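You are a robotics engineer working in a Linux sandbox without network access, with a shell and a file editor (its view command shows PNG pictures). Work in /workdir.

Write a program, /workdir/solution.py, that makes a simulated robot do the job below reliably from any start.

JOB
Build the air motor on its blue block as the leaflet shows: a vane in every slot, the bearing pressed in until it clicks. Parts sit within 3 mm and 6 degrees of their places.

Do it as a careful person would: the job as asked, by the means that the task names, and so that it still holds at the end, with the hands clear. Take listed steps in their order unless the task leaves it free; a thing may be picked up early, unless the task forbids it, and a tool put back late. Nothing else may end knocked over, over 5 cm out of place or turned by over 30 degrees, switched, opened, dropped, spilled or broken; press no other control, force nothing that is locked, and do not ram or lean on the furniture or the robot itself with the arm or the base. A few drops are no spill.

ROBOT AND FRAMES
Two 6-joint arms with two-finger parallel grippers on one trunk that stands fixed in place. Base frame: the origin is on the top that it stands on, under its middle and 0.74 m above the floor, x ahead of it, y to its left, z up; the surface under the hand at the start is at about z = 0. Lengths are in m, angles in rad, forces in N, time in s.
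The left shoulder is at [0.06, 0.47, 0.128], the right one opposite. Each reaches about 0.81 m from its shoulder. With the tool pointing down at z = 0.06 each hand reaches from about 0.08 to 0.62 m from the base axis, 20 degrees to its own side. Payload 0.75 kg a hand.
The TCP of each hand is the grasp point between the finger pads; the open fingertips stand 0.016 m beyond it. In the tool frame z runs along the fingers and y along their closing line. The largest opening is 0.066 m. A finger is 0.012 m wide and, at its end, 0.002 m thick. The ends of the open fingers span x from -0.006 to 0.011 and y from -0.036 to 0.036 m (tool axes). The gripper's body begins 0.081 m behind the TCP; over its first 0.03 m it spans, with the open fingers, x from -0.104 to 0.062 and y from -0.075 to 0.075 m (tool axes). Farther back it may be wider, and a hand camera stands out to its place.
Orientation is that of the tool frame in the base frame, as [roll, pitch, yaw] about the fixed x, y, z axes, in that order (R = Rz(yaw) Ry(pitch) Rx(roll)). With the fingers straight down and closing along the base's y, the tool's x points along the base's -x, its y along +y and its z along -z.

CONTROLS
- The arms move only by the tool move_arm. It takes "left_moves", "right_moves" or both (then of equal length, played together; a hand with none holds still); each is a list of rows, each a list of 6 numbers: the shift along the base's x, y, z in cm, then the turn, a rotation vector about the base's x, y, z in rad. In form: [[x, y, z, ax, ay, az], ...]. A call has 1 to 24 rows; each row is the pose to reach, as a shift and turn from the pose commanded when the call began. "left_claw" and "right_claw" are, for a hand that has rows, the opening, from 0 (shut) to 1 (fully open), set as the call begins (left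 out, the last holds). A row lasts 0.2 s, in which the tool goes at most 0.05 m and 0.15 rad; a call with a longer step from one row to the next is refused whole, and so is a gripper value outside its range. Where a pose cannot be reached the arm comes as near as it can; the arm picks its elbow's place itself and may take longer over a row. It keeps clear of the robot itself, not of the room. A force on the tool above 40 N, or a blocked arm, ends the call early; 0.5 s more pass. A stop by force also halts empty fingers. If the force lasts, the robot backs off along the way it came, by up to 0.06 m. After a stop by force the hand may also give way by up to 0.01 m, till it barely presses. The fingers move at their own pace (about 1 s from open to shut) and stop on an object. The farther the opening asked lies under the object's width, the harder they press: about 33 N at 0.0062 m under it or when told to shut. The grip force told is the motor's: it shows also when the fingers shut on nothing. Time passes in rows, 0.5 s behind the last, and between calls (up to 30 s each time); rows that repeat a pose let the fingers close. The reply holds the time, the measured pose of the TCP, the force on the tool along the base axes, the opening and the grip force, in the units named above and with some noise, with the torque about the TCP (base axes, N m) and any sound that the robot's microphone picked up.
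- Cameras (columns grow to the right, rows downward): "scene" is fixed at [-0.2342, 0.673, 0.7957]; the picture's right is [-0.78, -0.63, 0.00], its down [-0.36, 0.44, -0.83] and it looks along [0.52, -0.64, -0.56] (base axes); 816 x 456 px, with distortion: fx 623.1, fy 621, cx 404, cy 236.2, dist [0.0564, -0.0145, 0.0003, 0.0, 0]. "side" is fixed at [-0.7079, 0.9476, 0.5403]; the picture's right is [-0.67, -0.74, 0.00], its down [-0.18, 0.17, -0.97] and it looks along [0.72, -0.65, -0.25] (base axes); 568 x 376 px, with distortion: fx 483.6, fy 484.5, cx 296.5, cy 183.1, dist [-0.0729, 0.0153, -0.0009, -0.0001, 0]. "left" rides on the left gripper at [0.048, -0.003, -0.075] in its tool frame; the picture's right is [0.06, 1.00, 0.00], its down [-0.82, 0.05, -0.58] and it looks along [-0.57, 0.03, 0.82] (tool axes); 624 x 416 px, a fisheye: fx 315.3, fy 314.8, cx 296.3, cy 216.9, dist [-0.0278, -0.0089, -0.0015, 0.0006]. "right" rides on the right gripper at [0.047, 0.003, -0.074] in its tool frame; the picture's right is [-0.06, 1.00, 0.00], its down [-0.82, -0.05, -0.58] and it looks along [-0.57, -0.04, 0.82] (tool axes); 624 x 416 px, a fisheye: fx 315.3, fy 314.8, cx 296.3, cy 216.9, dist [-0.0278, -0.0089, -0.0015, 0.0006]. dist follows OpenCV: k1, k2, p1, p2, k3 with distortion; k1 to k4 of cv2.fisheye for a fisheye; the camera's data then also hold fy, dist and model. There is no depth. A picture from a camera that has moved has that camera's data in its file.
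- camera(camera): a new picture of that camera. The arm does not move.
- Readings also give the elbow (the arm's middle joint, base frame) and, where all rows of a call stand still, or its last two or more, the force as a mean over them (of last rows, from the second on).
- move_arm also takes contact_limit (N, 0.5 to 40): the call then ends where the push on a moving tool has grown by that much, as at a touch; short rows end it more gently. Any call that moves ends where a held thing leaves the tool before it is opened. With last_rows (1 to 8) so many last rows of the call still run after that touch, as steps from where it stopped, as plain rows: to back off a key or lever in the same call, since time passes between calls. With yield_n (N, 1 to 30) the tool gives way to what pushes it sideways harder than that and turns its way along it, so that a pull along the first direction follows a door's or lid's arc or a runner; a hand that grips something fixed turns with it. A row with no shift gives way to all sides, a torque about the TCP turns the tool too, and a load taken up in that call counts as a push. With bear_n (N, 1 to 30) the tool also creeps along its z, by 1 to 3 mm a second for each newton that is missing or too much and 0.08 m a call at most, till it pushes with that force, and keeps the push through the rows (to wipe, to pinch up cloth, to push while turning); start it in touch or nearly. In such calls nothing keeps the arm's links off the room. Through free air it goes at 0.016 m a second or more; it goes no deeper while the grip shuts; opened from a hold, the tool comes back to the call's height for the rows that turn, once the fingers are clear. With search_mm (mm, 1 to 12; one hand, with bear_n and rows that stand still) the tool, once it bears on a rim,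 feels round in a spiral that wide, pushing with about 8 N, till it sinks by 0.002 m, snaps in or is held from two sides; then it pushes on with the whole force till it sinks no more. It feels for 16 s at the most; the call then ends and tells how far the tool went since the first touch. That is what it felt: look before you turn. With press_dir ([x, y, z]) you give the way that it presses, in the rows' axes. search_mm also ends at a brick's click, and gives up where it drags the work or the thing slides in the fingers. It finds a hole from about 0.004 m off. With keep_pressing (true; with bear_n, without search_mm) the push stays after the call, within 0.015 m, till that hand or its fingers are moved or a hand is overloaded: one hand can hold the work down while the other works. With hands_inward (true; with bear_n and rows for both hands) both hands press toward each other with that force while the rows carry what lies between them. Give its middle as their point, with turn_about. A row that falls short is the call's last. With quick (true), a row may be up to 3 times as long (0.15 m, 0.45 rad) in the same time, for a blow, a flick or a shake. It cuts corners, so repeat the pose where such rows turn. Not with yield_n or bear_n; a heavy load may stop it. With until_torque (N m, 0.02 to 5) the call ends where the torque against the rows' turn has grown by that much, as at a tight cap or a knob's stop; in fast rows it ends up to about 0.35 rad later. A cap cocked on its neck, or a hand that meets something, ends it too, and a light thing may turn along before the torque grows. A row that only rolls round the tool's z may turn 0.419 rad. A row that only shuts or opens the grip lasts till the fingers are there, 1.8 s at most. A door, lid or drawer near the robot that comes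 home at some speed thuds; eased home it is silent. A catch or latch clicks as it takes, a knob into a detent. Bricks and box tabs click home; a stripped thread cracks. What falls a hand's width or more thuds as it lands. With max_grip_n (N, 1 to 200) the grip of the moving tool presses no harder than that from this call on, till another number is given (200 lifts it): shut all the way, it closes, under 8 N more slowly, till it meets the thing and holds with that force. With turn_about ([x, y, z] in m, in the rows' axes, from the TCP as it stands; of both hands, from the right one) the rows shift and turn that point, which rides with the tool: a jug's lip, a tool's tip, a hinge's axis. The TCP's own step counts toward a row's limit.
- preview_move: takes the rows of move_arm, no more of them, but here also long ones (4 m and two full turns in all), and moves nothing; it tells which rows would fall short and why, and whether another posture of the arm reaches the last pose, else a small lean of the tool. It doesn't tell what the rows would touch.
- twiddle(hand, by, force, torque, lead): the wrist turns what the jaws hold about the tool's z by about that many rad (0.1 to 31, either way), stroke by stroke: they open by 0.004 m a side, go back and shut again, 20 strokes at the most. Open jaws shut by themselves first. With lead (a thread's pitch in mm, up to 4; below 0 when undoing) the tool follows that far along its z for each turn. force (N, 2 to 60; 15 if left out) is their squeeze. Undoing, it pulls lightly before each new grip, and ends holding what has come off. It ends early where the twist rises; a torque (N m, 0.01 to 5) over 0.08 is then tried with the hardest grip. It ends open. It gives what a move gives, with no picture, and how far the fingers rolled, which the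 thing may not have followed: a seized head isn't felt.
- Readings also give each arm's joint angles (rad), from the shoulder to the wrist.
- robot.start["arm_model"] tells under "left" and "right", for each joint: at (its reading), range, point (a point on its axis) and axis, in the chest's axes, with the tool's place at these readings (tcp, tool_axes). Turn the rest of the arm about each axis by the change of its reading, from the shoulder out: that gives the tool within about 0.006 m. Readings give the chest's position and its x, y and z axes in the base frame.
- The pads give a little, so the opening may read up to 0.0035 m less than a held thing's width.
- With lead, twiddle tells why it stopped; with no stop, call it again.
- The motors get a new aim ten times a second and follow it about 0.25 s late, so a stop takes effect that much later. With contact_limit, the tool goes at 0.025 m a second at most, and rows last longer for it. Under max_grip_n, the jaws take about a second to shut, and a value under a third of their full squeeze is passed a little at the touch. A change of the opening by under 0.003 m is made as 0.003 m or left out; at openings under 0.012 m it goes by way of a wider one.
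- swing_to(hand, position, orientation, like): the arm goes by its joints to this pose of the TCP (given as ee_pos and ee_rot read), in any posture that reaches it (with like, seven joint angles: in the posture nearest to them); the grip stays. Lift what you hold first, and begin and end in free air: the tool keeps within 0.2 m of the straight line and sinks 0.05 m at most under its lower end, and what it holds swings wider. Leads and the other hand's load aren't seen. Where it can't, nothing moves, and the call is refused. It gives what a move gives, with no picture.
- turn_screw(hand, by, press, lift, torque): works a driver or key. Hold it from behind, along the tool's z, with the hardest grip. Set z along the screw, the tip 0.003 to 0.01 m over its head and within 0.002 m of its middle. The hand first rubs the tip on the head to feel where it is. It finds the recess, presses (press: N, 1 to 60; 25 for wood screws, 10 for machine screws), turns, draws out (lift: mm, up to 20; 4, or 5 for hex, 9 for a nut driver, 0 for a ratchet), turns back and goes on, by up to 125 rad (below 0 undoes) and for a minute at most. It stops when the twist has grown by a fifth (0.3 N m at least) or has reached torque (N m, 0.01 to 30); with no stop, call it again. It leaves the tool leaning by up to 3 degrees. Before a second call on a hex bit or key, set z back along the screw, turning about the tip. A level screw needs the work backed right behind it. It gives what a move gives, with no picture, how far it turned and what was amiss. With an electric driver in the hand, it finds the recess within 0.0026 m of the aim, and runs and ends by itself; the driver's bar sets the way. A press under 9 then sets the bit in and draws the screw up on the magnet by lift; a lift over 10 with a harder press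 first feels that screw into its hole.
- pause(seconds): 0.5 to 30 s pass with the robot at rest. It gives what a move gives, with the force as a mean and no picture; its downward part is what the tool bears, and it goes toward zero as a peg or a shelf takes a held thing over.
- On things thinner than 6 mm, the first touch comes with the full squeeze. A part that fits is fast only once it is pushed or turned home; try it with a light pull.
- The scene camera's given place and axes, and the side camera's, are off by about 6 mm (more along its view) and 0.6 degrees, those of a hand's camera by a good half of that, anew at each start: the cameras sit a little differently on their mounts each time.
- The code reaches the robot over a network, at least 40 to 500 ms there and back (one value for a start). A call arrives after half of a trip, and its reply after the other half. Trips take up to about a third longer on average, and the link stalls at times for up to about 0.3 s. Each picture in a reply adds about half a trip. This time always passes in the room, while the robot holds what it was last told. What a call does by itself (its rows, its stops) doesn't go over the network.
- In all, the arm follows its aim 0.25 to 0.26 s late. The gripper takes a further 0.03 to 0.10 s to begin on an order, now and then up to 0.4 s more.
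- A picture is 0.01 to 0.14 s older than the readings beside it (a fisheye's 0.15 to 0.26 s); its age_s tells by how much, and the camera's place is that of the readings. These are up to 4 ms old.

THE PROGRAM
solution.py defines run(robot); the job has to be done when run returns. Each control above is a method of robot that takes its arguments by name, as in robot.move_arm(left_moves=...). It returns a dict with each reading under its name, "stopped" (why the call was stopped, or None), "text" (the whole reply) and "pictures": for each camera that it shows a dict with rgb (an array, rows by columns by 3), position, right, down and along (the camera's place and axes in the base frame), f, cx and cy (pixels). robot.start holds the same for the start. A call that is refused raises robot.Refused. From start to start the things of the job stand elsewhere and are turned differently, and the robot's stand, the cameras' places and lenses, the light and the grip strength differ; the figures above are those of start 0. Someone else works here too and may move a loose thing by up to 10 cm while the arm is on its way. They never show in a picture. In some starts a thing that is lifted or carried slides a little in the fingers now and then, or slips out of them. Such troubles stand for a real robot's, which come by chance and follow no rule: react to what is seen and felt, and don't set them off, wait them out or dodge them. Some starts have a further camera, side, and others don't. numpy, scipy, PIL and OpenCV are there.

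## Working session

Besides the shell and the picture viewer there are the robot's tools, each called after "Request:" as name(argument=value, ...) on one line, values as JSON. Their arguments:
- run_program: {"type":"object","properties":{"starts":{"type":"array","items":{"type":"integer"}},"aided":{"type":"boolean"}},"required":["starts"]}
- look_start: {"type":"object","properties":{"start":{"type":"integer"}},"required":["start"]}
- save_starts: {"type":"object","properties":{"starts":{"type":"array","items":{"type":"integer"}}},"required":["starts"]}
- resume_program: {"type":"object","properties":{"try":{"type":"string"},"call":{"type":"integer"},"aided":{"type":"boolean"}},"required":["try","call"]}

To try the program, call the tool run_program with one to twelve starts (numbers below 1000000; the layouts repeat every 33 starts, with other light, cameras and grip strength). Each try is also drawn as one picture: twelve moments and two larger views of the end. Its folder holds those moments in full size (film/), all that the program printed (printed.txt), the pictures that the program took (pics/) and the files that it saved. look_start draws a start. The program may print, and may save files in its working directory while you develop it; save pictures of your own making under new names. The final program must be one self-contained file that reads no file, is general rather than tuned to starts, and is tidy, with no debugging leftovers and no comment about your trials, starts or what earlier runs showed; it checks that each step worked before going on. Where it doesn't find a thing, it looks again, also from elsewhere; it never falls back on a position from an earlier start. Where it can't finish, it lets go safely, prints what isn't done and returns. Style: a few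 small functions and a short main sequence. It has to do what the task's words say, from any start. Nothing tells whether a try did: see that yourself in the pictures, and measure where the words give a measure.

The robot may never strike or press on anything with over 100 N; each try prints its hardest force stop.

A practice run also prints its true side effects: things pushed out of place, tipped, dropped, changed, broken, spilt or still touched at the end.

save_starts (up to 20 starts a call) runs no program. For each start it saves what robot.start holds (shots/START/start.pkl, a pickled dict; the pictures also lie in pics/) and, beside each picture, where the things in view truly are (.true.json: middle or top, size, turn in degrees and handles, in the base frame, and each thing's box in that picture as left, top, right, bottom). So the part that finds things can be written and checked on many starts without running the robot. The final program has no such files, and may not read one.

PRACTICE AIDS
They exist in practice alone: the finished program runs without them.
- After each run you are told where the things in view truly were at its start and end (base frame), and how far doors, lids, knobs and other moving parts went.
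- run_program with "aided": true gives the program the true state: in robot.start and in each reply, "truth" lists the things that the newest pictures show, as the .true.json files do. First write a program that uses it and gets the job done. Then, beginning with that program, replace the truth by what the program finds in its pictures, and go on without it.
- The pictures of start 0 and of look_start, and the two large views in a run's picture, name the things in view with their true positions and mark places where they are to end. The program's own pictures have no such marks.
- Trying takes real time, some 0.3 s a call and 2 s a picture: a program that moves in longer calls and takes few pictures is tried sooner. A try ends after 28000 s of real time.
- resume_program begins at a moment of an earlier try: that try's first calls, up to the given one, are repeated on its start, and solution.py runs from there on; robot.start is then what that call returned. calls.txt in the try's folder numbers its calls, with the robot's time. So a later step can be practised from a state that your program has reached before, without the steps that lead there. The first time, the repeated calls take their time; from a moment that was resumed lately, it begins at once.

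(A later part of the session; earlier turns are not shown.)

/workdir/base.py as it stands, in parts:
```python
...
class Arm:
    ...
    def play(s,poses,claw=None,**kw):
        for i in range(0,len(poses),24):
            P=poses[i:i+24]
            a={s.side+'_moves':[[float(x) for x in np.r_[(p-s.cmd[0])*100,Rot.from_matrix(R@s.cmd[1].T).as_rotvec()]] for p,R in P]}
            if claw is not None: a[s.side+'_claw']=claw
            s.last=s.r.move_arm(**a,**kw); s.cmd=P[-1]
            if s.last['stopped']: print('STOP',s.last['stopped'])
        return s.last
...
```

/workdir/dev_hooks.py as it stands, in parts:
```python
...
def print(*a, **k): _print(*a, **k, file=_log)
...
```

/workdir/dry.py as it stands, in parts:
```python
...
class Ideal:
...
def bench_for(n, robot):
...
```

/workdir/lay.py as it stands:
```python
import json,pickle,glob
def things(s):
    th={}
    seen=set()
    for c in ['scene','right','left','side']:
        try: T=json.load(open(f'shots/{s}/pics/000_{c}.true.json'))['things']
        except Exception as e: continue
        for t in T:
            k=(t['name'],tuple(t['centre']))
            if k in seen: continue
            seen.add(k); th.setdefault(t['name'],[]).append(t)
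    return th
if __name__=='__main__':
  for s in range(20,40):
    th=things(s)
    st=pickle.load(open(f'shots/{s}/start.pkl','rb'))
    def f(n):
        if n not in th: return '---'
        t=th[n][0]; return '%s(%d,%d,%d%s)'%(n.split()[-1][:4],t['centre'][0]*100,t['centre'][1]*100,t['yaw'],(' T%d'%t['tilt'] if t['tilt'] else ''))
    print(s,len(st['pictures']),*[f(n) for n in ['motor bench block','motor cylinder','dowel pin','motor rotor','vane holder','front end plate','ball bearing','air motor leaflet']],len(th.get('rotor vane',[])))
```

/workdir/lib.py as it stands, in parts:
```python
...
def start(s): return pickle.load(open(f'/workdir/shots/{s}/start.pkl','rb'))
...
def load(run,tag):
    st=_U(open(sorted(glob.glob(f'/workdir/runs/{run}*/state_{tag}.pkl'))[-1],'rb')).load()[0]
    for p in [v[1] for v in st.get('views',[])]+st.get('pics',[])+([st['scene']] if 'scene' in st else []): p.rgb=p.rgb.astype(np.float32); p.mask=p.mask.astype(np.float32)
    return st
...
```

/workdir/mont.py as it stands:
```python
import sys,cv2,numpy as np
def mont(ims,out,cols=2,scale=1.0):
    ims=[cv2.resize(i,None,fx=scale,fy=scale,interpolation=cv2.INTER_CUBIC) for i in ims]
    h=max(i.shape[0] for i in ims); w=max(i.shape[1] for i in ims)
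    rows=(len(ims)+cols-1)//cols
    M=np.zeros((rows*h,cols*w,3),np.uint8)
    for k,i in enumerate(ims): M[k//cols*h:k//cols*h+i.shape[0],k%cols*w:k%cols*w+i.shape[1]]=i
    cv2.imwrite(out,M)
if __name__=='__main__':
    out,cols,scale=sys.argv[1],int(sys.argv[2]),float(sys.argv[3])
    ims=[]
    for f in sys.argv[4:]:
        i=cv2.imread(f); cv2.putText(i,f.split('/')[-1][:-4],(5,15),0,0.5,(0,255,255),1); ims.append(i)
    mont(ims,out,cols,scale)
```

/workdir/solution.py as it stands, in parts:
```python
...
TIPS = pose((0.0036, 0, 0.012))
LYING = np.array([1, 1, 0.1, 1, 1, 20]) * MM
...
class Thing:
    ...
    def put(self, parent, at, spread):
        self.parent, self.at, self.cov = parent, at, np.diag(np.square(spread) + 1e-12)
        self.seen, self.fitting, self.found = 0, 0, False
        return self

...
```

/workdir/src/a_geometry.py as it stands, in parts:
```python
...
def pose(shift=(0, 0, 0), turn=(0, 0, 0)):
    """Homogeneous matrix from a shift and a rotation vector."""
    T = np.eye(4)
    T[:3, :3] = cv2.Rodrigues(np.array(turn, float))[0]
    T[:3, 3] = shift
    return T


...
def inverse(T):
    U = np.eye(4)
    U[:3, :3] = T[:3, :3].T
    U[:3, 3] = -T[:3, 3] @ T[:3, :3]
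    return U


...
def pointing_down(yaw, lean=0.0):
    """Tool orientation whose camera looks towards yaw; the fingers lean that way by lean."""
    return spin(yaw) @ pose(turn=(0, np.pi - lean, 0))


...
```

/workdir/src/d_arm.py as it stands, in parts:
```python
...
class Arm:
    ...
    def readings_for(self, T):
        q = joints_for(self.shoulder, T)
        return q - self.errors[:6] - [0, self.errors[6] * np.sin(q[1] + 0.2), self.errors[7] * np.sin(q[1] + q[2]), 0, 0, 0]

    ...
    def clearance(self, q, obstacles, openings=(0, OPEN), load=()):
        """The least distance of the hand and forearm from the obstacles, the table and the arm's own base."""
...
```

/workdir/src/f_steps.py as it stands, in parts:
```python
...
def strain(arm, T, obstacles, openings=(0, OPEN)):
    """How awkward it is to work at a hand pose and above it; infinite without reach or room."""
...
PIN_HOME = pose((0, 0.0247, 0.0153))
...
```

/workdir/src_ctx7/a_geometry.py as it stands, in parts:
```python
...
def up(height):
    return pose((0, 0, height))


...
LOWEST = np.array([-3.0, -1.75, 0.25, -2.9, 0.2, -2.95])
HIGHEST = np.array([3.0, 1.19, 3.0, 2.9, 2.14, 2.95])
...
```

```bash
cd /workdir && OMP_NUM_THREADS=1 OPENBLAS_NUM_THREADS=1 timeout 560 python dry.py $(seq 0 32) | cut -c1-200
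```

```text
0 rows 2432 cpu 10 pole 16 set_rotor/r/z12 part 10 set_vane/r/z16 | p:r3 c:r3 p:r0 r:r0 v:r3 v:r3 v:r3 v:r3 v:r3 r:r0 v:r3 f:r8 b:r0 r:r0
1 rows 2774 cpu 15 pole 0 set_pin/l/z12 part 8 set_vane/r/z16 | p:l2 c:r0 p:l0 r:l8 r:l2 v:r3 v:r3 v:r3 v:r2 v:r2 v:r2 f:r6 b:r2 r:l0
2 rows 2588 cpu 10 pole 0 set_cylinder/r/z20 part 8 set_vane/r/z16 | p:r8 c:r3 p:r1 r:r2 v:r3 v:r3 v:r3 v:r3 v:r3 v:r2 f:r6 b:r5 r:r0
3 rows 2562 cpu 11 part 9 set_vane/r/z16 | p:l2 c:l0 p:l2 r:l2 v:r3 v:r3 v:r3 v:r2 v:r2 r:r2 v:r2 f:r6 b:r2 r:l2
4 rows 1297 cpu 6 pole 3 set_rotor/r/z20 part 17 set_cylinder/r/z16 | p:l6 c:r5 p:r0 r:r3 TROUBLE set_vane the vane is out of reach
5 rows 2733 cpu 11 part 10 set_vane/r/z16 | p:l2 c:r2 p:r2 r:r3 v:r3 v:r3 v:r3 r:r3 v:r3 r:r3 v:r3 r:r3 v:r3 f:r8 b:r3 r:l3
6 rows 2661 cpu 11 pole 8 set_vane/r/z13 part 10 set_vane/r/z16 | p:r6 c:r1 p:r0 r:l9 r:r0 v:r3 v:r3 v:r3 v:r3 v:r3 v:r3 f:r9 b:r0 r:r0
7 rows 2564 cpu 11 pole 16 set_cylinder/r/z20 part 10 set_vane/r/z16 | p:r8 c:r1 p:r0 r:r0 v:r3 v:r3 v:r3 v:r3 v:r3 r:r0 v:r5 f:r6 b:r0 r:r0
8 rows 2462 cpu 10 pole 18 set_cylinder/r/z10 part 9 set_vane/r/z16 | p:r6 c:r0 p:r0 r:r5 v:r3 v:r3 v:r3 v:r3 v:r2 v:r2 f:r6 b:r0 r:r0
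9 rows 2447 cpu 9 part 9 set_vane/r/z16 | p:l6 c:r3 p:r0 r:l8 v:r3 v:r3 v:r3 v:r3 v:r2 v:r2 f:r6 b:r0 r:r0
10 rows 2554 cpu 10 part 9 set_vane/r/z16 | p:l3 c:l5 p:r1 r:r5 v:r3 v:r3 v:r3 v:r3 v:r2 r:r2 v:r3 f:r6 b:r0 r:r0
11 rows 2440 cpu 9 part 9 set_vane/r/z16 | p:l6 c:r0 p:r0 r:r5 v:r3 v:r3 v:r2 v:r2 v:r2 v:r2 f:r6 b:r0 r:r0
12 rows 2446 cpu 9 part 9 set_vane/r/z16 | p:r2 c:r0 p:r0 r:r9 v:r3 v:r3 v:r3 v:r3 v:r3 v:r2 f:r6 b:r0 r:r0
13 rows 2425 cpu 9 part 9 set_vane/r/z16 | p:l5 c:r1 p:r3 r:r2 v:r3 v:r3 v:r3 v:r2 v:r2 r:r2 v:r2 f:r6 b:r2 r:r2
14 rows 2592 cpu 10 pole 10 set_rotor/l/z21 part 10 set_vane/r/z16 | p:r5 c:r0 p:r0 r:l5 v:r3 v:r3 v:r3 v:r3 v:r3 r:r0 v:r5 f:r6 b:r0 r:r0
15 rows 3187 cpu 10 part 9 set_vane/r/z16 | p:l5 c:l3 p:r5 r:l5 v:r5 v:r5 r:l5 v:r5 r:l5 v:r5 r:l5 v:r5 r:l5 v:r5 f:l6 b:r5 r:l5
16 rows 3058 cpu 12 part 9 set_vane/r/z16 | p:l2 c:l3 p:l0 r:l2 v:r5 v:r5 r:l0 v:r5 r:l0 v:r5 r:l0 v:r5 r:l0 v:r5 f:r6 b:l2 r:l0
17 rows 3126 cpu 12 leaf 4 set_plate/l/z14 pole 0 set_plate/l/z19 part 9 set_vane/r/z16 | p:l2 c:r3 p:r3 r:l2 v:r3 v:r3 v:r5 r:l2 v:r5 r:l2 v:r3 r:l2 v:r5 f:l6 b:r3 r:l2
18 rows 2406 cpu 10 part 8 set_vane/r/z16 | p:l3 c:l5 p:l5 r:r3 v:r3 v:r3 v:r3 v:r2 v:r2 v:r2 f:r8 b:r0 r:r2
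19 rows 3157 cpu 12 pole 16 set_vane/l/z11 part 9 set_vane/r/z16 | p:l2 c:r8 p:l3 r:l2 v:l5 v:l5 v:r8 r:l2 v:r8 r:l2 v:r8 r:l2 v:r8 f:r9 b:r9 r:l2
20 rows 2700 cpu 10 leaf 18 set_plate/r/z1 part 9 set_vane/r/z16 | p:r8 c:r6 p:r0 r:r0 v:r3 v:r3 v:r3 v:r3 v:r3 r:r0 r:r0 v:r8 f:r9 b:r0 r:r0
21 rows 2487 cpu 10 pole 2 set_rotor/r/z20 part 8 set_vane/r/z16 | p:l6 c:r0 p:r0 r:r3 v:r3 v:r3 v:r3 v:r2 v:r2 v:r2 f:r8 b:r0 r:r0
22 rows 2611 cpu 11 pole 0 set_cylinder/r/z17 part 10 set_vane/r/z16 | p:r2 c:r1 p:r0 r:l5 v:r3 v:r3 v:r3 v:r3 v:r3 r:r0 v:r3 f:r8 b:r0 r:r0
23 rows 2923 cpu 11 pole 18 set_plate/r/z25 part 9 set_vane/r/z16 | p:l2 c:l2 p:l1 r:l2 v:r3 v:r5 v:r5 r:l2 v:r5 r:l2 v:r5 r:l2 v:r5 f:r9 b:r5 r:l2
24 rows 2500 cpu 10 pole 19 set_bearing/r/z5 part 9 set_vane/r/z16 | p:l6 c:r3 p:r1 r:r2 v:r3 v:r3 v:r3 v:r3 v:r2 v:r2 f:r6 b:r0 r:r0
25 rows 3192 cpu 12 part 10 set_vane/r/z16 | p:l2 c:r3 p:r3 r:l2 v:r3 v:r3 r:l3 v:r3 r:l3 v:r3 r:l3 v:r3 r:l3 v:r3 f:r9 b:r3 r:l2
26 rows 2791 cpu 15 pole 6 set_vane/l/z20 part 9 set_vane/r/z16 | p:l2 c:l3 p:l0 r:l0 v:r3 v:r3 v:r2 v:r2 v:r2 r:l2 v:r2 f:l6 b:r2 r:l0
27 rows 3031 cpu 12 pole 0 set_bearing/l/z20 part 9 set_vane/r/z16 | p:l2 c:l0 p:l3 r:l2 v:r5 v:r6 r:l2 v:r5 r:l2 v:r5 r:l2 v:r5 r:l2 v:r5 f:r6 b:l2 r:l2
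28 rows 2528 cpu 12 pole 0 set_plate/l/z17 part 8 set_vane/r/z16 | p:l2 c:l0 p:r0 r:l2 v:r3 v:r3 v:r3 v:r3 v:r2 v:r2 f:l6 b:r0 r:r2
29 rows 2767 cpu 13 pole 9 set_vane/r/z20 part 8 set_vane/r/z16 | p:l2 c:l2 p:r2 r:l0 v:r3 v:r3 v:r3 v:r2 v:r2 r:l2 v:r3 f:r6 b:r2 r:l0
30 rows 3174 cpu 15 pole 9 set_vane/r/z19 part 9 set_vane/r/z16 | p:l2 c:l2 p:l0 r:l2 v:r3 v:r5 v:r5 r:l0 v:r5 r:l0 v:r5 r:l0 r:l0 r:l0 v:r8 f:r6 b:l3 r:l0
31 rows 2396 cpu 10 part 8 set_vane/r/z16 | p:r3 c:r0 p:r0 r:r6 v:r3 v:r3 v:r2 v:r2 v:r3 v:r2 f:r6 b:r0 r:r0
32 rows 2512 cpu 10 part 9 set_vane/r/z16 | p:r9 c:r1 p:r0 r:r2 v:r3 v:r3 v:r3 v:r3 v:r2 v:r3 f:r6 b:r0 r:r0
```

```bash
cd /workdir && cat > t23.py <<'EOF'
import dry, lib
from lib import *
robot = dry.Ideal(4); b = dry.bench_for(4, robot)
for t in (b.pin, b.cylinder, b.rotor): t.put(b.block, {b.pin: PIN_HOME, b.cylinder: up(.031), b.rotor: up(.0203)}[t], LYING)
for v in b.vanes:
    print('vane', v.pose[:2, 3])
    obstacles = b.obstacles(v)
    for arm in b.arms:
        for yaw in (0, np.pi):
            out = []
            for lean in np.arange(-0.6, 1.21, 0.15):
                grip = up(v.hold + 0.003 * abs(lean)) @ pointing_down(yaw, lean) @ inverse(TIPS); T = v.pose @ grip
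                P = np.array([arm.readings_for(up(h) @ T) for h in (0, .035, .07)]); play = np.minimum(P - LOWEST, HIGHEST - P)
                if np.isnan(play).any(): out.append('nan'); continue
                if play.min() < 0.04: out.append('j%d' % np.argmin(play.min(0))); continue
                out.append('%d' % (1e3 * arm.clearance(P[0], obstacles, (v.width, v.opening))) + '/%.0f' % min(strain(arm, T, obstacles, (v.width, v.opening)), 99))
            print('  ', arm.side[0], int(yaw), out)
EOF
python t23.py; grep -o "range[^]]*]*" <(python -c "
import pickle; s=pickle.load(open('shots/4/start.pkl','rb')); print(s['arm_model']['right'])") | head; cat runs/047_start4/calls.txt | head -3
```

```text
vane [ 0.04 -0.09]
   r 0 ['0/99', '0/99', '0/99', '0/99', '0/99', '0/99', '0/99', '0/99', '0/99', '0/99', '0/99', '0/99', '0/99']
   r 3 ['0/99', '0/99', '0/99', '0/99', '0/99', '0/99', '0/99', '0/99', '0/99', '0/99', '0/99', '0/99', '0/99']
   l 0 ['0/99', '0/99', '0/99', '0/99', '-12/99', '-38/99', '-33/99', '-32/99', '-10/99', '0/99', '0/99', '0/99', 'j1']
   l 3 ['-6/99', '-28/99', '-34/99', '-38/99', '-18/99', '0/99', '0/99', '0/99', '0/99', '0/99', '0/99', '0/99', 'j1']
vane [ 0.04 -0.13]
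   r 0 ['0/99', '0/99', '0/99', '9/1', '17/1', '17/1', '17/1', '17/1', '17/1', '17/2', '17/2', '17/3', '17/3']
   r 3 ['17/1', '17/1', '17/1', '17/1', '17/1', '17/1', '16/1', '5/1', '0/99', '0/99', '0/99', '0/99', '0/99']
   l 0 ['nan', 'nan', 'nan', 'nan', 'nan', 'nan', 'nan', 'nan', 'nan', 'nan', 'nan', 'nan', 'nan']
   l 3 ['nan', 'nan', 'nan', 'nan', 'nan', 'nan', 'nan', 'nan', 'nan', 'nan', 'nan', 'nan', 'nan']
vane [ 0.04 -0.17]
   r 0 ['0/99', '0/99', '0/99', '9/1', '17/1', '17/1', '17/1', '17/1', '17/1', '17/2', '17/2', '17/3', '17/3']
   r 3 ['17/1', '17/1', '17/1', '17/1', '17/1', '17/1', '15/1', '2/2', '0/99', '0/99', '0/99', '0/99', '0/99']
   l 0 ['nan', 'nan', 'nan', 'nan', 'nan', 'nan', 'nan', 'nan', 'nan', 'nan', 'nan', 'nan', 'nan']
   l 3 ['nan', 'nan', 'nan', 'nan', 'nan', 'nan', 'nan', 'nan', 'nan', 'nan', 'nan', 'nan', 'nan']
vane [ 0.04 -0.2 ]
   r 0 ['0/99', '0/99', '0/99', '9/1', '17/1', '17/1', '17/1', '17/1', '17/1', '17/2', '17/2', '17/3', '17/3']
   r 3 ['17/1', '17/1', '17/1', '17/1', '17/1', '17/1', '17/1', '11/1', '0/99', '0/99', '0/99', '0/99', '0/99']
   l 0 ['nan', 'nan', 'nan', 'nan', 'nan', 'nan', 'nan', 'nan', 'nan', 'nan', 'nan', 'nan', 'nan']
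   l 3 ['nan', 'nan', 'nan', 'nan', 'nan', 'nan', 'nan', 'nan', 'nan', 'nan', 'nan', 'nan', 'nan']
vane [ 0.04 -0.24]
   r 0 ['0/99', '0/99', '1/2', '10/1', '17/1', '17/1', '17/1', '17/1', '17/2', '17/2', '17/2', '17/3', '17/3']
   r 3 ['17/1', '17/1', '17/1', '17/1', '17/1', '17/1', '17/1', '11/1', '0/99', '0/99', '0/99', '0/99', '0/99']
   l 0 ['nan', 'nan', 'nan', 'nan', 'nan', 'nan', 'nan', 'nan', 'nan', 'nan', 'nan', 'nan', 'nan']
   l 3 ['nan', 'nan', 'nan', 'nan', 'nan', 'nan', 'nan', 'nan', 'nan', 'nan', 'nan', 'nan', 'nan']
vane [ 0.04 -0.27]
   r 0 ['-3/99', '-6/99', '-8/99', '-9/99', '-7/99', '-4/99', '0/99', '6/1', '13/2', '17/2', '17/2', '17/3', '17/4']
   r 3 ['16/1', '9/1', '3/1', '-2/99', '-6/99', '-8/99', '-9/99', '-8/99', '-5/99', '-1/99', '2/3', '1/4', '0/99']
   l 0 ['nan', 'nan', 'nan', 'nan', 'nan', 'nan', 'nan', 'nan', 'nan', 'nan', 'nan', 'nan', 'nan']
   l 3 ['nan', 'nan', 'nan', 'nan', 'nan', 'nan', 'nan', 'nan', 'nan', 'nan', 'nan', 'nan', 'nan']
range': [[-3.05433, 3.05433]
1 0.1 s camera
2 2.8 s move_arm
3 5.5 s move_arm
```

```bash
cd /workdir && ls runs/047_start4/film | head -20; python - <<'EOF'
import cv2,glob
from mont import mont
fs=sorted(glob.glob('runs/047_start4/film/*'))
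ims=[]
for f,box in ((fs[6],(230,120,530,400)),(fs[7],(300,130,600,410)),(fs[11],(170,60,470,340)),(sorted(glob.glob('runs/046_start7/film/*'))[5],(380,80,680,360)),(sorted(glob.glob('runs/046_start7/film/*'))[3],(300,150,600,430)),('shots/4/pics/000_scene.png',(130,100,430,380))):
    im=cv2.imread(f); x0,y0,x1,y1=box; print(im.shape); ims.append(cv2.convertScaleAbs(cv2.resize(im[y0:y1,x0:x1],None,fx=1.45,fy=1.45,interpolation=cv2.INTER_CUBIC),alpha=1.5))
mont(ims,'v/a.png',3,1)
EOF
```

```text
00_0s.png
01_12s.png
02_62s.png
03_87s.png
04_134s.png
05_185s.png
06_263s.png
07_329s.png
08_458s.png
09_540s.png
10_705s.png
11_731s.png
(400, 640, 3)
(400, 640, 3)
(400, 640, 3)
(400, 640, 3)
(400, 640, 3)
(456, 816, 3)
```

View /workdir/v/a.png

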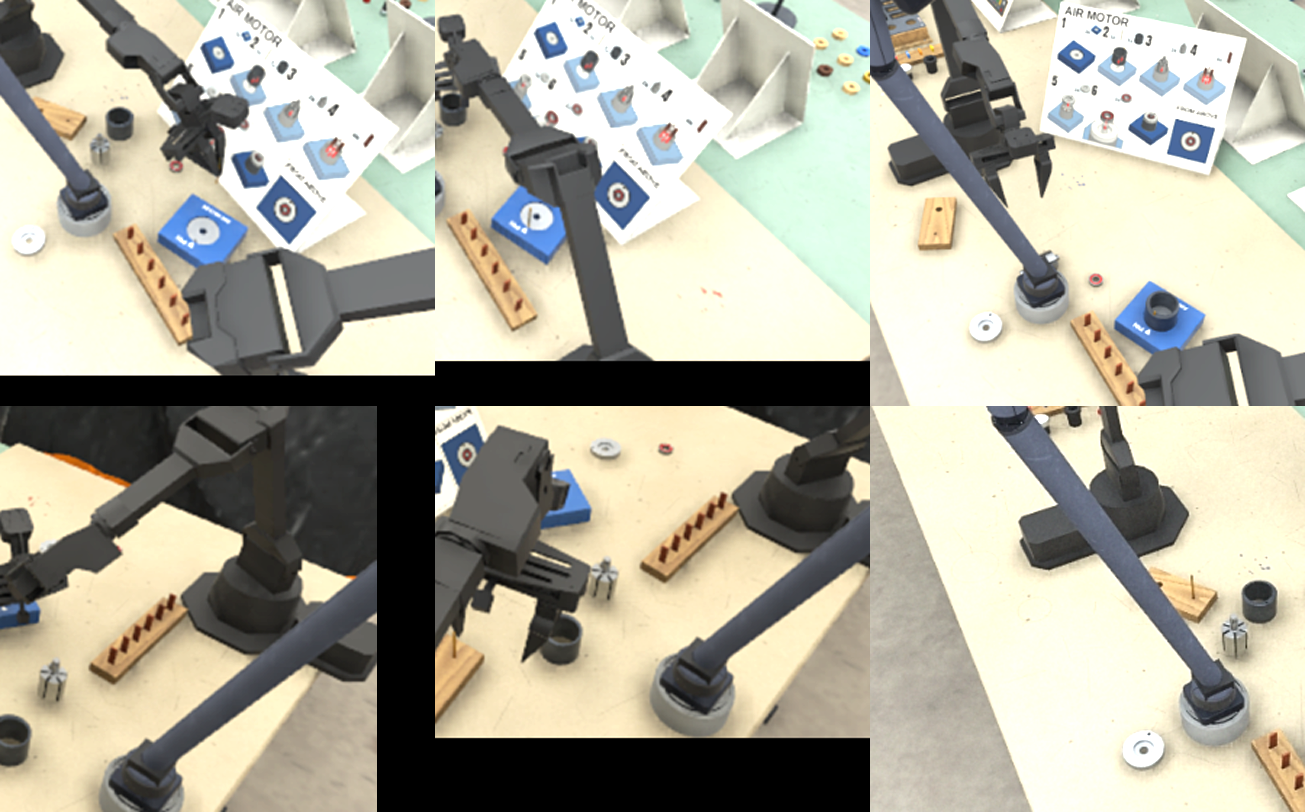

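```bash
cd /workdir && wc -l src/*.py && cat src/a_geometry.py src/b_pictures.py
```

```text
  110 src/a_geometry.py
  127 src/b_pictures.py
  260 src/c_outlines.py
  251 src/d_arm.py
  239 src/e_finding.py
  516 src/f_steps.py
 1503 total
"""Builds the air motor on its blue block: cylinder and pin, rotor, six vanes, front plate, bearing."""
import re
from contextlib import suppress
from functools import partial
from itertools import product
from operator import itemgetter

import cv2
import numpy as np
from scipy.linalg import block_diag
from scipy.spatial.transform import Rotation

MM = 1e-3
TURN = 2 * np.pi
first = itemgetter(0)


class Trouble(Exception):
    """A step could not be finished."""


class Slid(Trouble):
    """The held part has moved far in the fingers."""


# ---------------------------------------------------------------- poses

def pose(shift=(0, 0, 0), turn=(0, 0, 0)):
    """Homogeneous matrix from a shift and a rotation vector."""
    T = np.eye(4)
    T[:3, :3] = cv2.Rodrigues(np.array(turn, float))[0]
    T[:3, 3] = shift
    return T


def flat(x, y, yaw, z=0.0):
    return pose((x, y, z), (0, 0, yaw))


def up(height):
    return pose((0, 0, height))


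def spin(yaw):
    return pose(turn=(0, 0, yaw))


def inverse(T):
    U = np.eye(4)
    U[:3, :3] = T[:3, :3].T
    U[:3, 3] = -T[:3, 3] @ T[:3, :3]
    return U


def apply(T, points):
    return np.asarray(points, float) @ T[:3, :3].T + T[:3, 3]


def turn_of(T):
    return Rotation.from_matrix(T[:3, :3]).as_rotvec()


def yaw_of(T):
    return np.arctan2(T[1, 0] - T[0, 1], T[0, 0] + T[1, 1])


def tilt_of(T):
    return np.arccos(np.clip(T[2, 2], -1, 1))


def bearing_of(vector):
    return np.arctan2(vector[1], vector[0])


def wrap(angle, period=TURN):
    return (angle + period / 2) % period - period / 2


def pointing_down(yaw, lean=0.0):
    """Tool orientation whose camera looks towards yaw; the fingers lean that way by lean."""
    return spin(yaw) @ pose(turn=(0, np.pi - lean, 0))


# ---------------------------------------------------------------- arm geometry

UPPER_ARM, FOREARM, HAND = np.array([0.06, 0, 0.3]), 0.3, 0.2
LOWEST = np.array([-3.0, -1.75, 0.25, -2.9, 0.2, -2.95])
HIGHEST = np.array([3.0, 1.19, 3.0, 2.9, 2.14, 2.95])


def tool_at(shoulder, q):
    """TCP pose for the six joint angles."""
    upper = pose(shoulder, (0, 0, q[0])) @ pose(turn=(0, q[1], 0))
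    wrist = upper @ pose(UPPER_ARM, (0, q[2], 0)) @ pose((0, 0, FOREARM), (0, 0, q[3])) @ pose(turn=(0, q[4], 0))
    return wrist @ pose((0, 0, HAND), (0, 0, q[5]))


def joints_for(shoulder, T):
    """Joint angles (elbow up) for a TCP pose; NaN where it is out of reach."""
    w = T[:3, 3] - HAND * T[:3, 2] - shoulder
    d, upper = np.linalg.norm(w), np.linalg.norm(UPPER_ARM)
    if not 0.02 < d < upper + FOREARM:
        return np.full(6, np.nan)
    waist, slope = bearing_of(w), np.arctan2(np.hypot(w[0], w[1]), w[2])
    lift = slope - np.arccos((upper ** 2 + d * d - FOREARM ** 2) / (2 * upper * d)) - np.arctan2(*UPPER_ARM[::2])
    fore = slope + np.arccos((FOREARM ** 2 + d * d - upper ** 2) / (2 * FOREARM * d))
    M = (spin(waist) @ pose(turn=(0, fore, 0))).T @ T
    return np.array([waist, lift, fore - lift, bearing_of(M[:, 2]), tilt_of(M), np.arctan2(M[2, 1], -M[2, 0])])


# ---------------------------------------------------------------- pictures

class Picture:
    def __init__(self, data):
        self.rgb = np.asarray(data['rgb']).astype(np.float32)
        self.eye = pose(data['position'])
        self.eye[:3, :3] = Rotation.from_matrix(np.array([data[k] for k in ('right', 'down', 'along')]).T).as_matrix()
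        self.focal = np.array([data['f'], data.get('fy', data['f'])])
        self.middle = np.array([data['cx'], data['cy']])
        self.dist = np.append(data.get('dist', []), np.zeros(5))
        self.fisheye = data.get('model') == 'fisheye'
        self.mask = np.zeros(self.rgb.shape[:2], np.float32)
        self.mask[3:-3, 3:-3] = 1
        if self.fisheye:
            v, u = np.indices(self.mask.shape)
            self.mask[np.hypot(u - self.middle[0], v - self.middle[1]) > self.focal[0]] = 0

    def pixels(self, X):
        """Pixels of points given in the camera's frame."""
        k = self.dist
        if self.fisheye:
            r = np.hypot(X[..., 0], X[..., 1]) + 1e-12
            t = np.minimum(np.arctan2(r, X[..., 2]), 1.4)
            gain = t * np.polyval([k[3], k[2], k[1], k[0], 1], t * t) / r
            return X[..., :2] * gain[..., None] * self.focal + self.middle
        xy = np.clip(X[..., :2] / np.maximum(X[..., 2:], 1e-3), -1.2, 1.2)
        gain = np.polyval([k[4], k[1], k[0], 1], np.sum(xy * xy, -1))
        return xy * gain[..., None] * self.focal + self.middle

    def sample(self, image, uv):
        uv = uv.astype(np.float32)
        return cv2.remap(image, uv[..., 0], uv[..., 1], cv2.INTER_LINEAR, borderMode=cv2.BORDER_CONSTANT)

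    def cover(self, X):
        """Masks the picture from a finger's outline down to the lower edge."""
        uv = self.pixels(X)
        polygon = np.vstack([uv, [uv[-1, 0], 999], [uv[0, 0], 999]]).round().astype(np.int32)
        cv2.fillPoly(self.mask, [polygon], 0)
        cv2.polylines(self.mask, [polygon], False, 0, 5)

    def blank(self, points):
        """Masks the part of the picture that these points of the room span."""
        uv = self.pixels(apply(inverse(self.eye), points)).round().astype(np.int32)
        cv2.fillConvexPoly(self.mask, cv2.convexHull(uv), 0)

    def edges(self, outline, reach):
        """The strongest fitting edge within reach pixels across each point of an outline in the camera's frame."""
        uv = self.pixels(outline[:, :3])
        along = self.pixels(outline[:, :3] + 1e-4 * outline[:, 3:6]) - uv
        along /= np.linalg.norm(along, axis=-1, keepdims=True) + 1e-12
        normal = along[:, ::-1] * [-1, 1]
        steps = np.arange(-reach - 2.5, reach + 2.51, 0.5)
        grid = uv[:, None] + steps[:, None] * normal[:, None]
        profile = sum(self.sample(self.rgb, grid + k * along[:, None]) for k in (-1, 0, 1)) / 3
        kernel = np.arange(-2, 2.1, 0.5)
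        kernel = -kernel * np.exp(-kernel ** 2)
        fall = np.lib.stride_tricks.sliding_window_view(profile, 9, axis=1) @ (2 * kernel / np.abs(kernel).sum())
        free = self.sample(self.mask, grid[:, 4:-4]) > 0.99
        strength, steps = contrast(fall, outline[:, None, 6:]), steps[4:-4]
        a, b, c = strength[:, :-2], strength[:, 1:-1], strength[:, 2:]
        peaks = np.sqrt(np.maximum(b - 3, 0)) * (b >= a) * (b > c) * free[:, 1:-1]
        best = np.arange(len(uv)), np.argmax(peaks * np.exp(-0.5 * (steps[1:-1] / reach) ** 2), 1)
        a, b, c = a[best], b[best], c[best]
        offset = steps[best[1] + 1] + 0.25 * np.clip((a - c) / np.minimum(a - 2 * b + c, -1e-6), -1, 1)
        return uv + offset[:, None] * normal, normal, free[:, len(steps) // 2], peaks[best] > 0


def contrast(fall, colours):
    """How far a colour falls: along the given weights, or in any way where these are zero."""
    grey = fall.mean(-1)
    anyway = np.sqrt(grey ** 2 + 2 * np.sum((fall - grey[..., None]) ** 2, -1))
    return np.where(np.any(colours != 0, -1), np.sum(fall * colours, -1), anyway)


def in_sight(points, eye, drums):
    """Which points an eye sees past upright drums (radius, low, high in mm)."""
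    ray, clear = eye - points, np.ones(len(points), bool)
    for radius, low, high in (np.reshape(drums, (-1, 3)) + [-0.4, 0.4, -0.4]) * MM:
        enters, leaves = np.clip(np.sort((np.array([[low], [high]]) - points[:, 2]) / (ray[:, 2] + 1e-12), 0), 0, 1)
        nearest = np.clip(-np.sum(points[:, :2] * ray[:, :2], 1) / (np.sum(ray[:, :2] ** 2, 1) + 1e-12), enters, leaves)
        clear &= (enters == leaves) | (np.linalg.norm(points[:, :2] + nearest[:, None] * ray[:, :2], axis=1) > radius)
    return clear


def visible_outlines(things, frames):
    """Each thing's outline in its own frame, without what the others hide of it."""
    outlines = []
    for thing, frame in zip(things, frames):
        outline = thing.outline(inverse(frame)[:3, 3] / MM)
        for other, back in zip(things, map(inverse, frames)):
            if other is not thing:
                points = apply(back @ frame, outline[:, :3])
                outline = outline[(points[:, 2] > other.deck * MM) & in_sight(points, back[:3, 3], other.drums)]
        outlines.append(outline)
    return outlines


def adjust(picture, things, frames, cov, reaches):
    """Fits x, with prior covariance cov, so that the things' outlines at frames(x) lie on the picture's edges.

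    Each outline may also look a little thicker or thinner than it is.
    Returns x, its covariance, and for each thing how many outline points are in view and how many fit.
    """
    n, count = len(cov), len(things)
    root, z = np.linalg.cholesky(cov) @ np.eye(n, n + count), np.zeros(n + count)
    for reach in reaches:
        outlines = visible_outlines(things, frames(root @ z))
        owner = np.repeat(np.arange(count), [len(outline) for outline in outlines])
        found, normal, seen, ok = picture.edges(np.vstack(list(map(placed, frames(root @ z), outlines))), reach)

        def misses(y):
            points = np.vstack([apply(T, outline[:, :3]) for T, outline in zip(frames(root @ y), outlines)])
            return np.sum((picture.pixels(points) - found) * normal, 1) + 0.25 * y[n + owner]

        before = misses(z)
        J = np.stack([(misses(z + d) - before) / 1e-3 for d in 1e-3 * np.eye(len(z))], 1)
        step = np.zeros(len(z))
        for scale in reach / np.array([2, 3, 4, 4]):
            weight = (seen & ok) / (1 + ((before + J @ step) / scale) ** 2) ** 2 / scale ** 2
            H = (J.T * weight) @ J + np.eye(len(z))
            step = -np.linalg.solve(H, (J.T * weight) @ before + z)
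        z = z + step
    fits = seen & ok & (np.abs(misses(z)) < 1)
    counts = [(int(seen[owner == k].sum()), int(fits[owner == k].sum())) for k in range(count)]
    return root @ z, root @ np.linalg.inv(H) @ root.T, counts
```

```bash
cd /workdir && cat src/c_outlines.py
```

```text
# ---------------------------------------------------------------- outlines (sizes in mm)

ANY, BRIGHT = np.zeros(3), np.ones(3) / 3
BLUE, RED, BRASS, BROWN = np.array([[-1, 0, 1], [1, -0.5, -0.5], [0.6, 0, -1.2], [1, -1.4, 0]])
STEEL = np.array([0, 0, 1.0])
ROTOR_DRUMS = ((19.3, 12, 56), (6, 0, 82))
HOLDER_SLOTS = 36 * (np.arange(6) - 2.5)
LAID = pose((-0.0415, 0, 0.02), (0, np.pi / 2, 0))


def curve(points, tangents, colour):
    """Outline rows: point, tangent, and the colour that falls from the tangent's left to its right."""
    return np.hstack([points * MM, np.broadcast_to(tangents, points.shape), np.broadcast_to(colour, points.shape)])


def arc(middle, radius, colour, n, start=0.0, end=TURN):
    a = start + (end - start) * (np.arange(n) + 0.5) / n
    out = np.stack([np.cos(a), np.sin(a), 0 * a], 1)
    return curve(np.array(middle) + radius * out, np.cross([0, 0, 1], out), colour)


def line(a, b, colour, n):
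    a, b = np.array(a, float), np.array(b, float)
    return curve(a + (b - a) * (np.arange(n)[:, None] + 0.5) / n, (b - a) / np.linalg.norm(b - a), colour)


def oblong(x, y, z, colour, spacing):
    corners = np.array([(x, -y, z), (x, y, z), (-x, y, z), (-x, -y, z), (x, -y, z)])
    return np.vstack([line(a, b, colour, max(1, int(np.linalg.norm(b - a) / spacing)))
                      for a, b in zip(corners, corners[1:])])


def flanks(eye, radius, low, high, colour, n, foot=0):
    """The two lines where an eye sees the side of an upright round bar end, and foot points of its lower rim."""
    half = np.arccos(min(radius / (np.hypot(eye[0], eye[1]) + 1e-9), 1))
    ends = bearing_of(eye) + np.array([-half, half])
    (x0, x1), (y0, y1) = radius * np.cos(ends), radius * np.sin(ends)
    rows = np.vstack([line((x1, y1, low), (x1, y1, high), colour, n), line((x0, y0, high), (x0, y0, low), colour, n),
                      arc((0, 0, low), radius, colour, foot, *ends)])
    return rows if half > 0.3 else rows[:0]


def box_rim(eye, half, colour, spacing):
    """The rim of a box that stands on the origin, as an eye sees it."""
    half, middle = np.array(half), np.array([0, 0, half[2]])
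    faces = np.vstack([np.eye(3), -np.eye(3)])
    facing = faces @ (eye - middle) > np.tile(half, 2)
    rows = []
    for front in faces[facing]:
        for back in faces[~facing]:
            along, centre = np.cross(front, back) * half, middle + (front + back) * half
            if along.any():
                rows.append(line(centre - along, centre + along, colour, max(int(2 * np.abs(along).max() / spacing), 6)))
    return np.vstack(rows)


def placed(T, outline):
    return np.hstack([apply(T, outline[:, :3]), outline[:, 3:6] @ T[:3, :3].T, outline[:, 6:]])


def block_outline(eye):
    return np.vstack([oblong(60, 55, 34, BLUE, 5), arc((0, 0, 31.55), 28.66, [1, 0, 0], 50),
                      arc((0, 0, 31.55), 6.3, -BRIGHT, 16), arc((0, 24.7, 31.55), 2.17, -BRIGHT, 10)])


def pin_hole(z):
    """Both rims of the chamfer; either may show more clearly."""
    return np.vstack([arc((0, 24.7, z), radius, -BRIGHT, 9) for radius in (2.22, 2.85)])


def cylinder_outline(eye):
    bottom = arc((0, -2.95, 0), 23.4, ANY, 30)
    through = np.linalg.norm(bottom[:, :2] / MM * (1 - 45 / eye[2]) + eye[:2] * 45 / eye[2] - [0, -2.95], axis=1) < 22
    return np.vstack([arc((0, 0, 45), 28.9, ANY, 50), arc((0, -2.95, 45), 23.7, ANY, 30), bottom[through],
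                      pin_hole(45), flanks(eye, 29, 0, 45, ANY, 8, 16)])


def rotor_face(rim):
    sector = np.vstack([line((8.7, 2.2, 56), (18.4, 2.2, 56), BRIGHT, 4), line((18.4, -2.2, 56), (8.7, -2.2, 56), BRIGHT, 4),
                        arc((0, 0, 56), 19.35, rim, 5, 0.2, TURN / 6 - 0.2)])
    return np.vstack([placed(spin(k * TURN / 6), sector) for k in range(6)])


def rotor_outline(eye):
    outline = np.vstack([rotor_face(ANY), arc((0, 0, 83), 4.9, ANY, 14), flanks(eye, 6, 59, 80, ANY, 6),
                         flanks(eye, 19.6, 12.3, 55, ANY, 6, 20)])
    return outline[in_sight(outline[:, :3], eye * MM, ROTOR_DRUMS)]


def lying_rotor_outline(eye):
    eye = apply(inverse(LAID), eye * MM) / MM
    near = bearing_of(eye)
    outline = np.vstack([flanks(eye, 19.8, 14, 54, ANY, 7), flanks(eye, 6, 60, 81, ANY, 9),
                         *[arc((0, 0, z), radius, ANY, n, near - 1.3, near + 1.3)
                           for z, radius, n in ((12.3, 19.7, 15), (55.8, 19.7, 15), (82.7, 5.2, 6))]])
    return placed(LAID, outline[in_sight(outline[:, :3], eye * MM, ROTOR_DRUMS)])


def lying_rotor_pattern():
    shaft, body = placed(flat(0.028, 0, 0), oblong(13.5, 5.5, 22, BLUE, 2.5)), placed(flat(-0.0075, 0, 0), oblong(22, 17, 30, BLUE, 4))
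    return [shaft[shaft[:, 0] > 0.015], body[(body[:, 0] < 0.014) | (np.abs(body[:, 1]) > 0.007)]]


def plate_outline(eye):
    return np.vstack([arc((0, 0, 12), 28.75, STEEL, 50), arc((0, 0, 12), 14.9, -BRIGHT, 30), arc((0, 0, 6.1), 6.47, ANY, 14), pin_hole(12)])


def bearing_outline(eye):
    return np.vstack([arc((0, 0, 8), 11.5, RED, 36), arc((0, 0, 8), 8.23, -RED, 26), arc((0, 0, 8), 6.42, ANY, 16)])


def pin_outline(eye):
    near, far = bearing_of(eye), bearing_of(-eye)
    return np.vstack([arc((0, 0, 0.2), 1.6, ANY, 7, near - 1, near + 1), flanks(eye, 2, 1, 20, ANY, 7),
                      arc((0, 0, 68), 1.6, BRASS, 7, far - 1, far + 1), flanks(eye, 2, 21, 67, BRASS, 17)])


def vane_outline(eye):
    return box_rim(eye, (5.5, 1.5, 22), BROWN, 2.2)


def pin_stand_outline(eye):
    return np.vstack([oblong(65, 32, 19, -BLUE, 5), arc((-30, 0, 19), 6.4, -BRIGHT, 16)])


def vane_holder_outline(eye):
    near = [(x, np.copysign(1, eye[0] - x)) for x in HOLDER_SLOTS]
    slots = [line((x + 2.45 * side, -6 * side, 18), (x + 2.45 * side, 6 * side, 18), -BRIGHT, 4) for x, side in near]
    return np.vstack([oblong(112, 23, 18, -BLUE, 5), *slots])


def finger_edges(opening, sign):
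    """Corners along one finger's silhouette in the hand camera, in the tool frame."""
    corners = np.array([(-31.9, 8.5, -69.4), (-16.64, 4.21, -27.05), (-1.36, -0.08, 15.27), (8.56, 0.33, 16.43),
                        (14.77, 15.39, -15.99), (21, 30.5, -48.4)])
    return (corners + [0, opening / MM / 2, 0]) * [1, sign, 1]


def fingers_outline(opening):
    return np.vstack([line(*finger_edges(opening, sign)[k:k + 2], sign * BRIGHT, n)
                      for sign in (1, -1) for k, n in ((1, 16), (2, 6), (3, 16))])


def leaflet_outline(eye):
    return np.vstack([line((-210, -96 + 153 * k, 262 * k), (210, -96 + 153 * k, 262 * k), ANY, 22) for k in np.linspace(0, 1, 16)])


# ---------------------------------------------------------------- the things

TIPS = pose((0.0036, 0, 0.012))
LYING = np.array([1, 1, 0.1, 1, 1, 20]) * MM
SLIDING = np.array([1.2, 0.3, 2.5, 15, 70, 25]) * MM
STANDING = np.array([0.4, 0.4, 0.3, 30, 30, 0]) * MM


class Thing:
    """Something seen by its outline. Its pose counts from its parent: the table (None), a hand or another thing.

    drums are its solid round parts (radius, low, high), and deck hides what sticks in it below that height.
    pattern holds the level edges to search for, at the given turns and step. mark is a hole (middle, radius) that tells
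    how it is turned, among the multiples of an angle. size is a part's width between the fingers,
    its height, the height at which it is held and the opening to take it with. fallen is how it looks lying on its side.
    """

    def __init__(self, name, outline, drums=(), deck=-np.inf, pattern=(), turns=(0,), step=0.002, mark=None, size=(0, 0, 0, 0)):
        self.name, self.outline, self.drums, self.deck = name, outline, drums, deck
        self.pattern, self.turns, self.step, self.mark, self.fallen = pattern, turns, step, mark, None
        self.width, self.height, self.hold, self.opening = np.array(size) * MM
        self.put(None, None, np.zeros(6))

    def put(self, parent, at, spread):
        self.parent, self.at, self.cov = parent, at, np.diag(np.square(spread) + 1e-12)
        self.seen, self.fitting, self.found = 0, 0, False
        return self

    def doubt(self, share):
        self.cov = self.cov + np.diag(np.square(share * (SLIDING if self.held else LYING)))

    def shifted(self, x):
        """Held things slide and turn about the fingertips, others about their own origin."""
        change = pose(x[:3], x[3:])
        return TIPS @ change @ inverse(TIPS) @ self.at if self.held else self.at @ change

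    @property
    def held(self):
        return isinstance(self.parent, Arm)

    @property
    def lying(self):
        return self.fallen is not None and self.parent is self.fallen

    @property
    def base(self):
        """The thing that stands on the table and carries this one."""
        return self.parent.base if isinstance(self.parent, Thing) else self

    @property
    def known(self):
        return self.base.at is not None

    @property
    def pose(self):
        return self.at if self.parent is None else self.parent.pose @ self.at

    @property
    def points(self):
        rims = [arc((0, 0, z), radius, ANY, 16) for radius, low, high in self.drums for z in (high, (low + high) / 2)]
        return apply(self.pose, np.vstack([self.outline(np.array([200, 100, 300])), *rims])[:, :3])

    @property
    def share(self):
        return self.fitting / (self.seen + 4)


class Bench:
    """The two arms and what is known of the things on the table."""

    def __init__(self, robot):
        self.robot, self.arms = robot, [Arm(robot, side, self) for side in ('right', 'left')]
        self.leaflet = Thing('leaflet', leaflet_outline, turns=np.arange(-2, -1.15, 0.02), step=0.005, pattern=[
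            line((-210, -96, 2), (210, -96, 2), STEEL, 30), line((210, 57, 262), (-210, 57, 262), STEEL, 30)])
        self.block = Thing('block', block_outline, deck=33, turns=np.arange(0, np.pi, 0.06), step=0.003,
                           pattern=[oblong(60, 55, 34, BLUE, 8), arc((0, 0, 32), 29, -BLUE, 30)],
                           mark=((0, 24.7, 31.5), 2.2, np.pi / 2), size=(120, 34, 0, 0))
        self.holder = Thing('vane holder', vane_holder_outline, deck=19, turns=np.arange(0, np.pi, 0.04), step=0.003,
                            pattern=[oblong(112, 23, 18, -BLUE, 7)])
        self.stand = Thing('pin stand', pin_stand_outline, deck=20, turns=np.arange(0, np.pi, 0.06), step=0.003,
                           pattern=[oblong(65, 32, 19, -BLUE, 7)], mark=((-30, 0, 19), 6.4, np.pi))
        self.cylinder = Thing('cylinder', cylinder_outline, [(29, 0, 45)], turns=np.arange(8) * TURN / 8, pattern=[
            arc((0, 0, 45), 29, -BRIGHT, 30), arc((0, 0, 0), 29, -BRIGHT, 30), arc((0, 0, 45), 29, BLUE, 24),
            arc((0, -3, 45), 23.5, -BLUE, 24)], mark=((0, 24.7, 45), 2.2, 0.01), size=(58, 45, 30, 66))
        self.plate = Thing('front plate', plate_outline, [(28.7, 0, 12)], step=0.0015, pattern=[
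            arc((0, 0, 12), 29, BLUE, 40), arc((0, 0, 12), 29, BRIGHT, 30), arc((0, 0, 6), 6.5, -BRIGHT, 12)],
            mark=((0, 24.7, 12), 2.2, 0.01), size=(57.5, 12, 6.5, 66))
        self.rotor = Thing('rotor', rotor_outline, ROTOR_DRUMS, turns=np.arange(8) * TURN / 48, step=0.0015,
                           pattern=[rotor_face(STEEL), arc((0, 0, 56), 19.5, BLUE, 24)], size=(12, 83, 70, 34))
        self.rotor.fallen = Thing('lying rotor', lying_rotor_outline, pattern=lying_rotor_pattern(), turns=np.arange(0, TURN, 0.15))
        self.bearing = Thing('bearing', bearing_outline, [(13.8, 0, 8)], step=0.0012, size=(28, 8, 6, 46),
                             pattern=[arc((0, 0, 8), 11.8, RED, 30), arc((0, 0, 8), 7.8, -RED, 20)])
        self.loose = [self.block, self.holder, self.stand, self.cylinder, self.plate, self.rotor, self.bearing]
        self.pin = Thing('pin', pin_outline, [(2, 0, 68)], size=(4, 68, 27, 24))
        self.pin.put(self.stand, pose((0.038, 0, 0.005)), STANDING * 1.5)
        self.vanes = [Thing('vane', vane_outline, size=(3, 44, 36, 20)).put(
            self.holder, flat(x * MM, 0, np.pi / 2, 0.006), STANDING + 2 * LYING * [0.2, 0.2, 0, 0, 0, 1]) for x in HOLDER_SLOTS]
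        self.things, self.stack = [self.leaflet, *self.loose, self.pin, *self.vanes], [self.block]

    @property
    def carried(self):
        return [thing for thing in self.things if thing.held]

    def nearest(self, point):
        """The arm that carries something, or else the one nearest to a point."""
        return min([part.parent for part in self.carried] or self.arms, key=lambda arm: np.linalg.norm(arm.shoulder - point))

    def obstacles(self, *but):
        """Points on the camera pole and on all known things that are not in a hand."""
        pole = [arc((0, 0, z), 46 if z < 60 else 22, ANY, 12)[:, :3] for z in range(20, 700, 20)]
        return np.vstack(pole + [thing.points for thing in self.things if thing.known and not thing.held and thing not in but])
```

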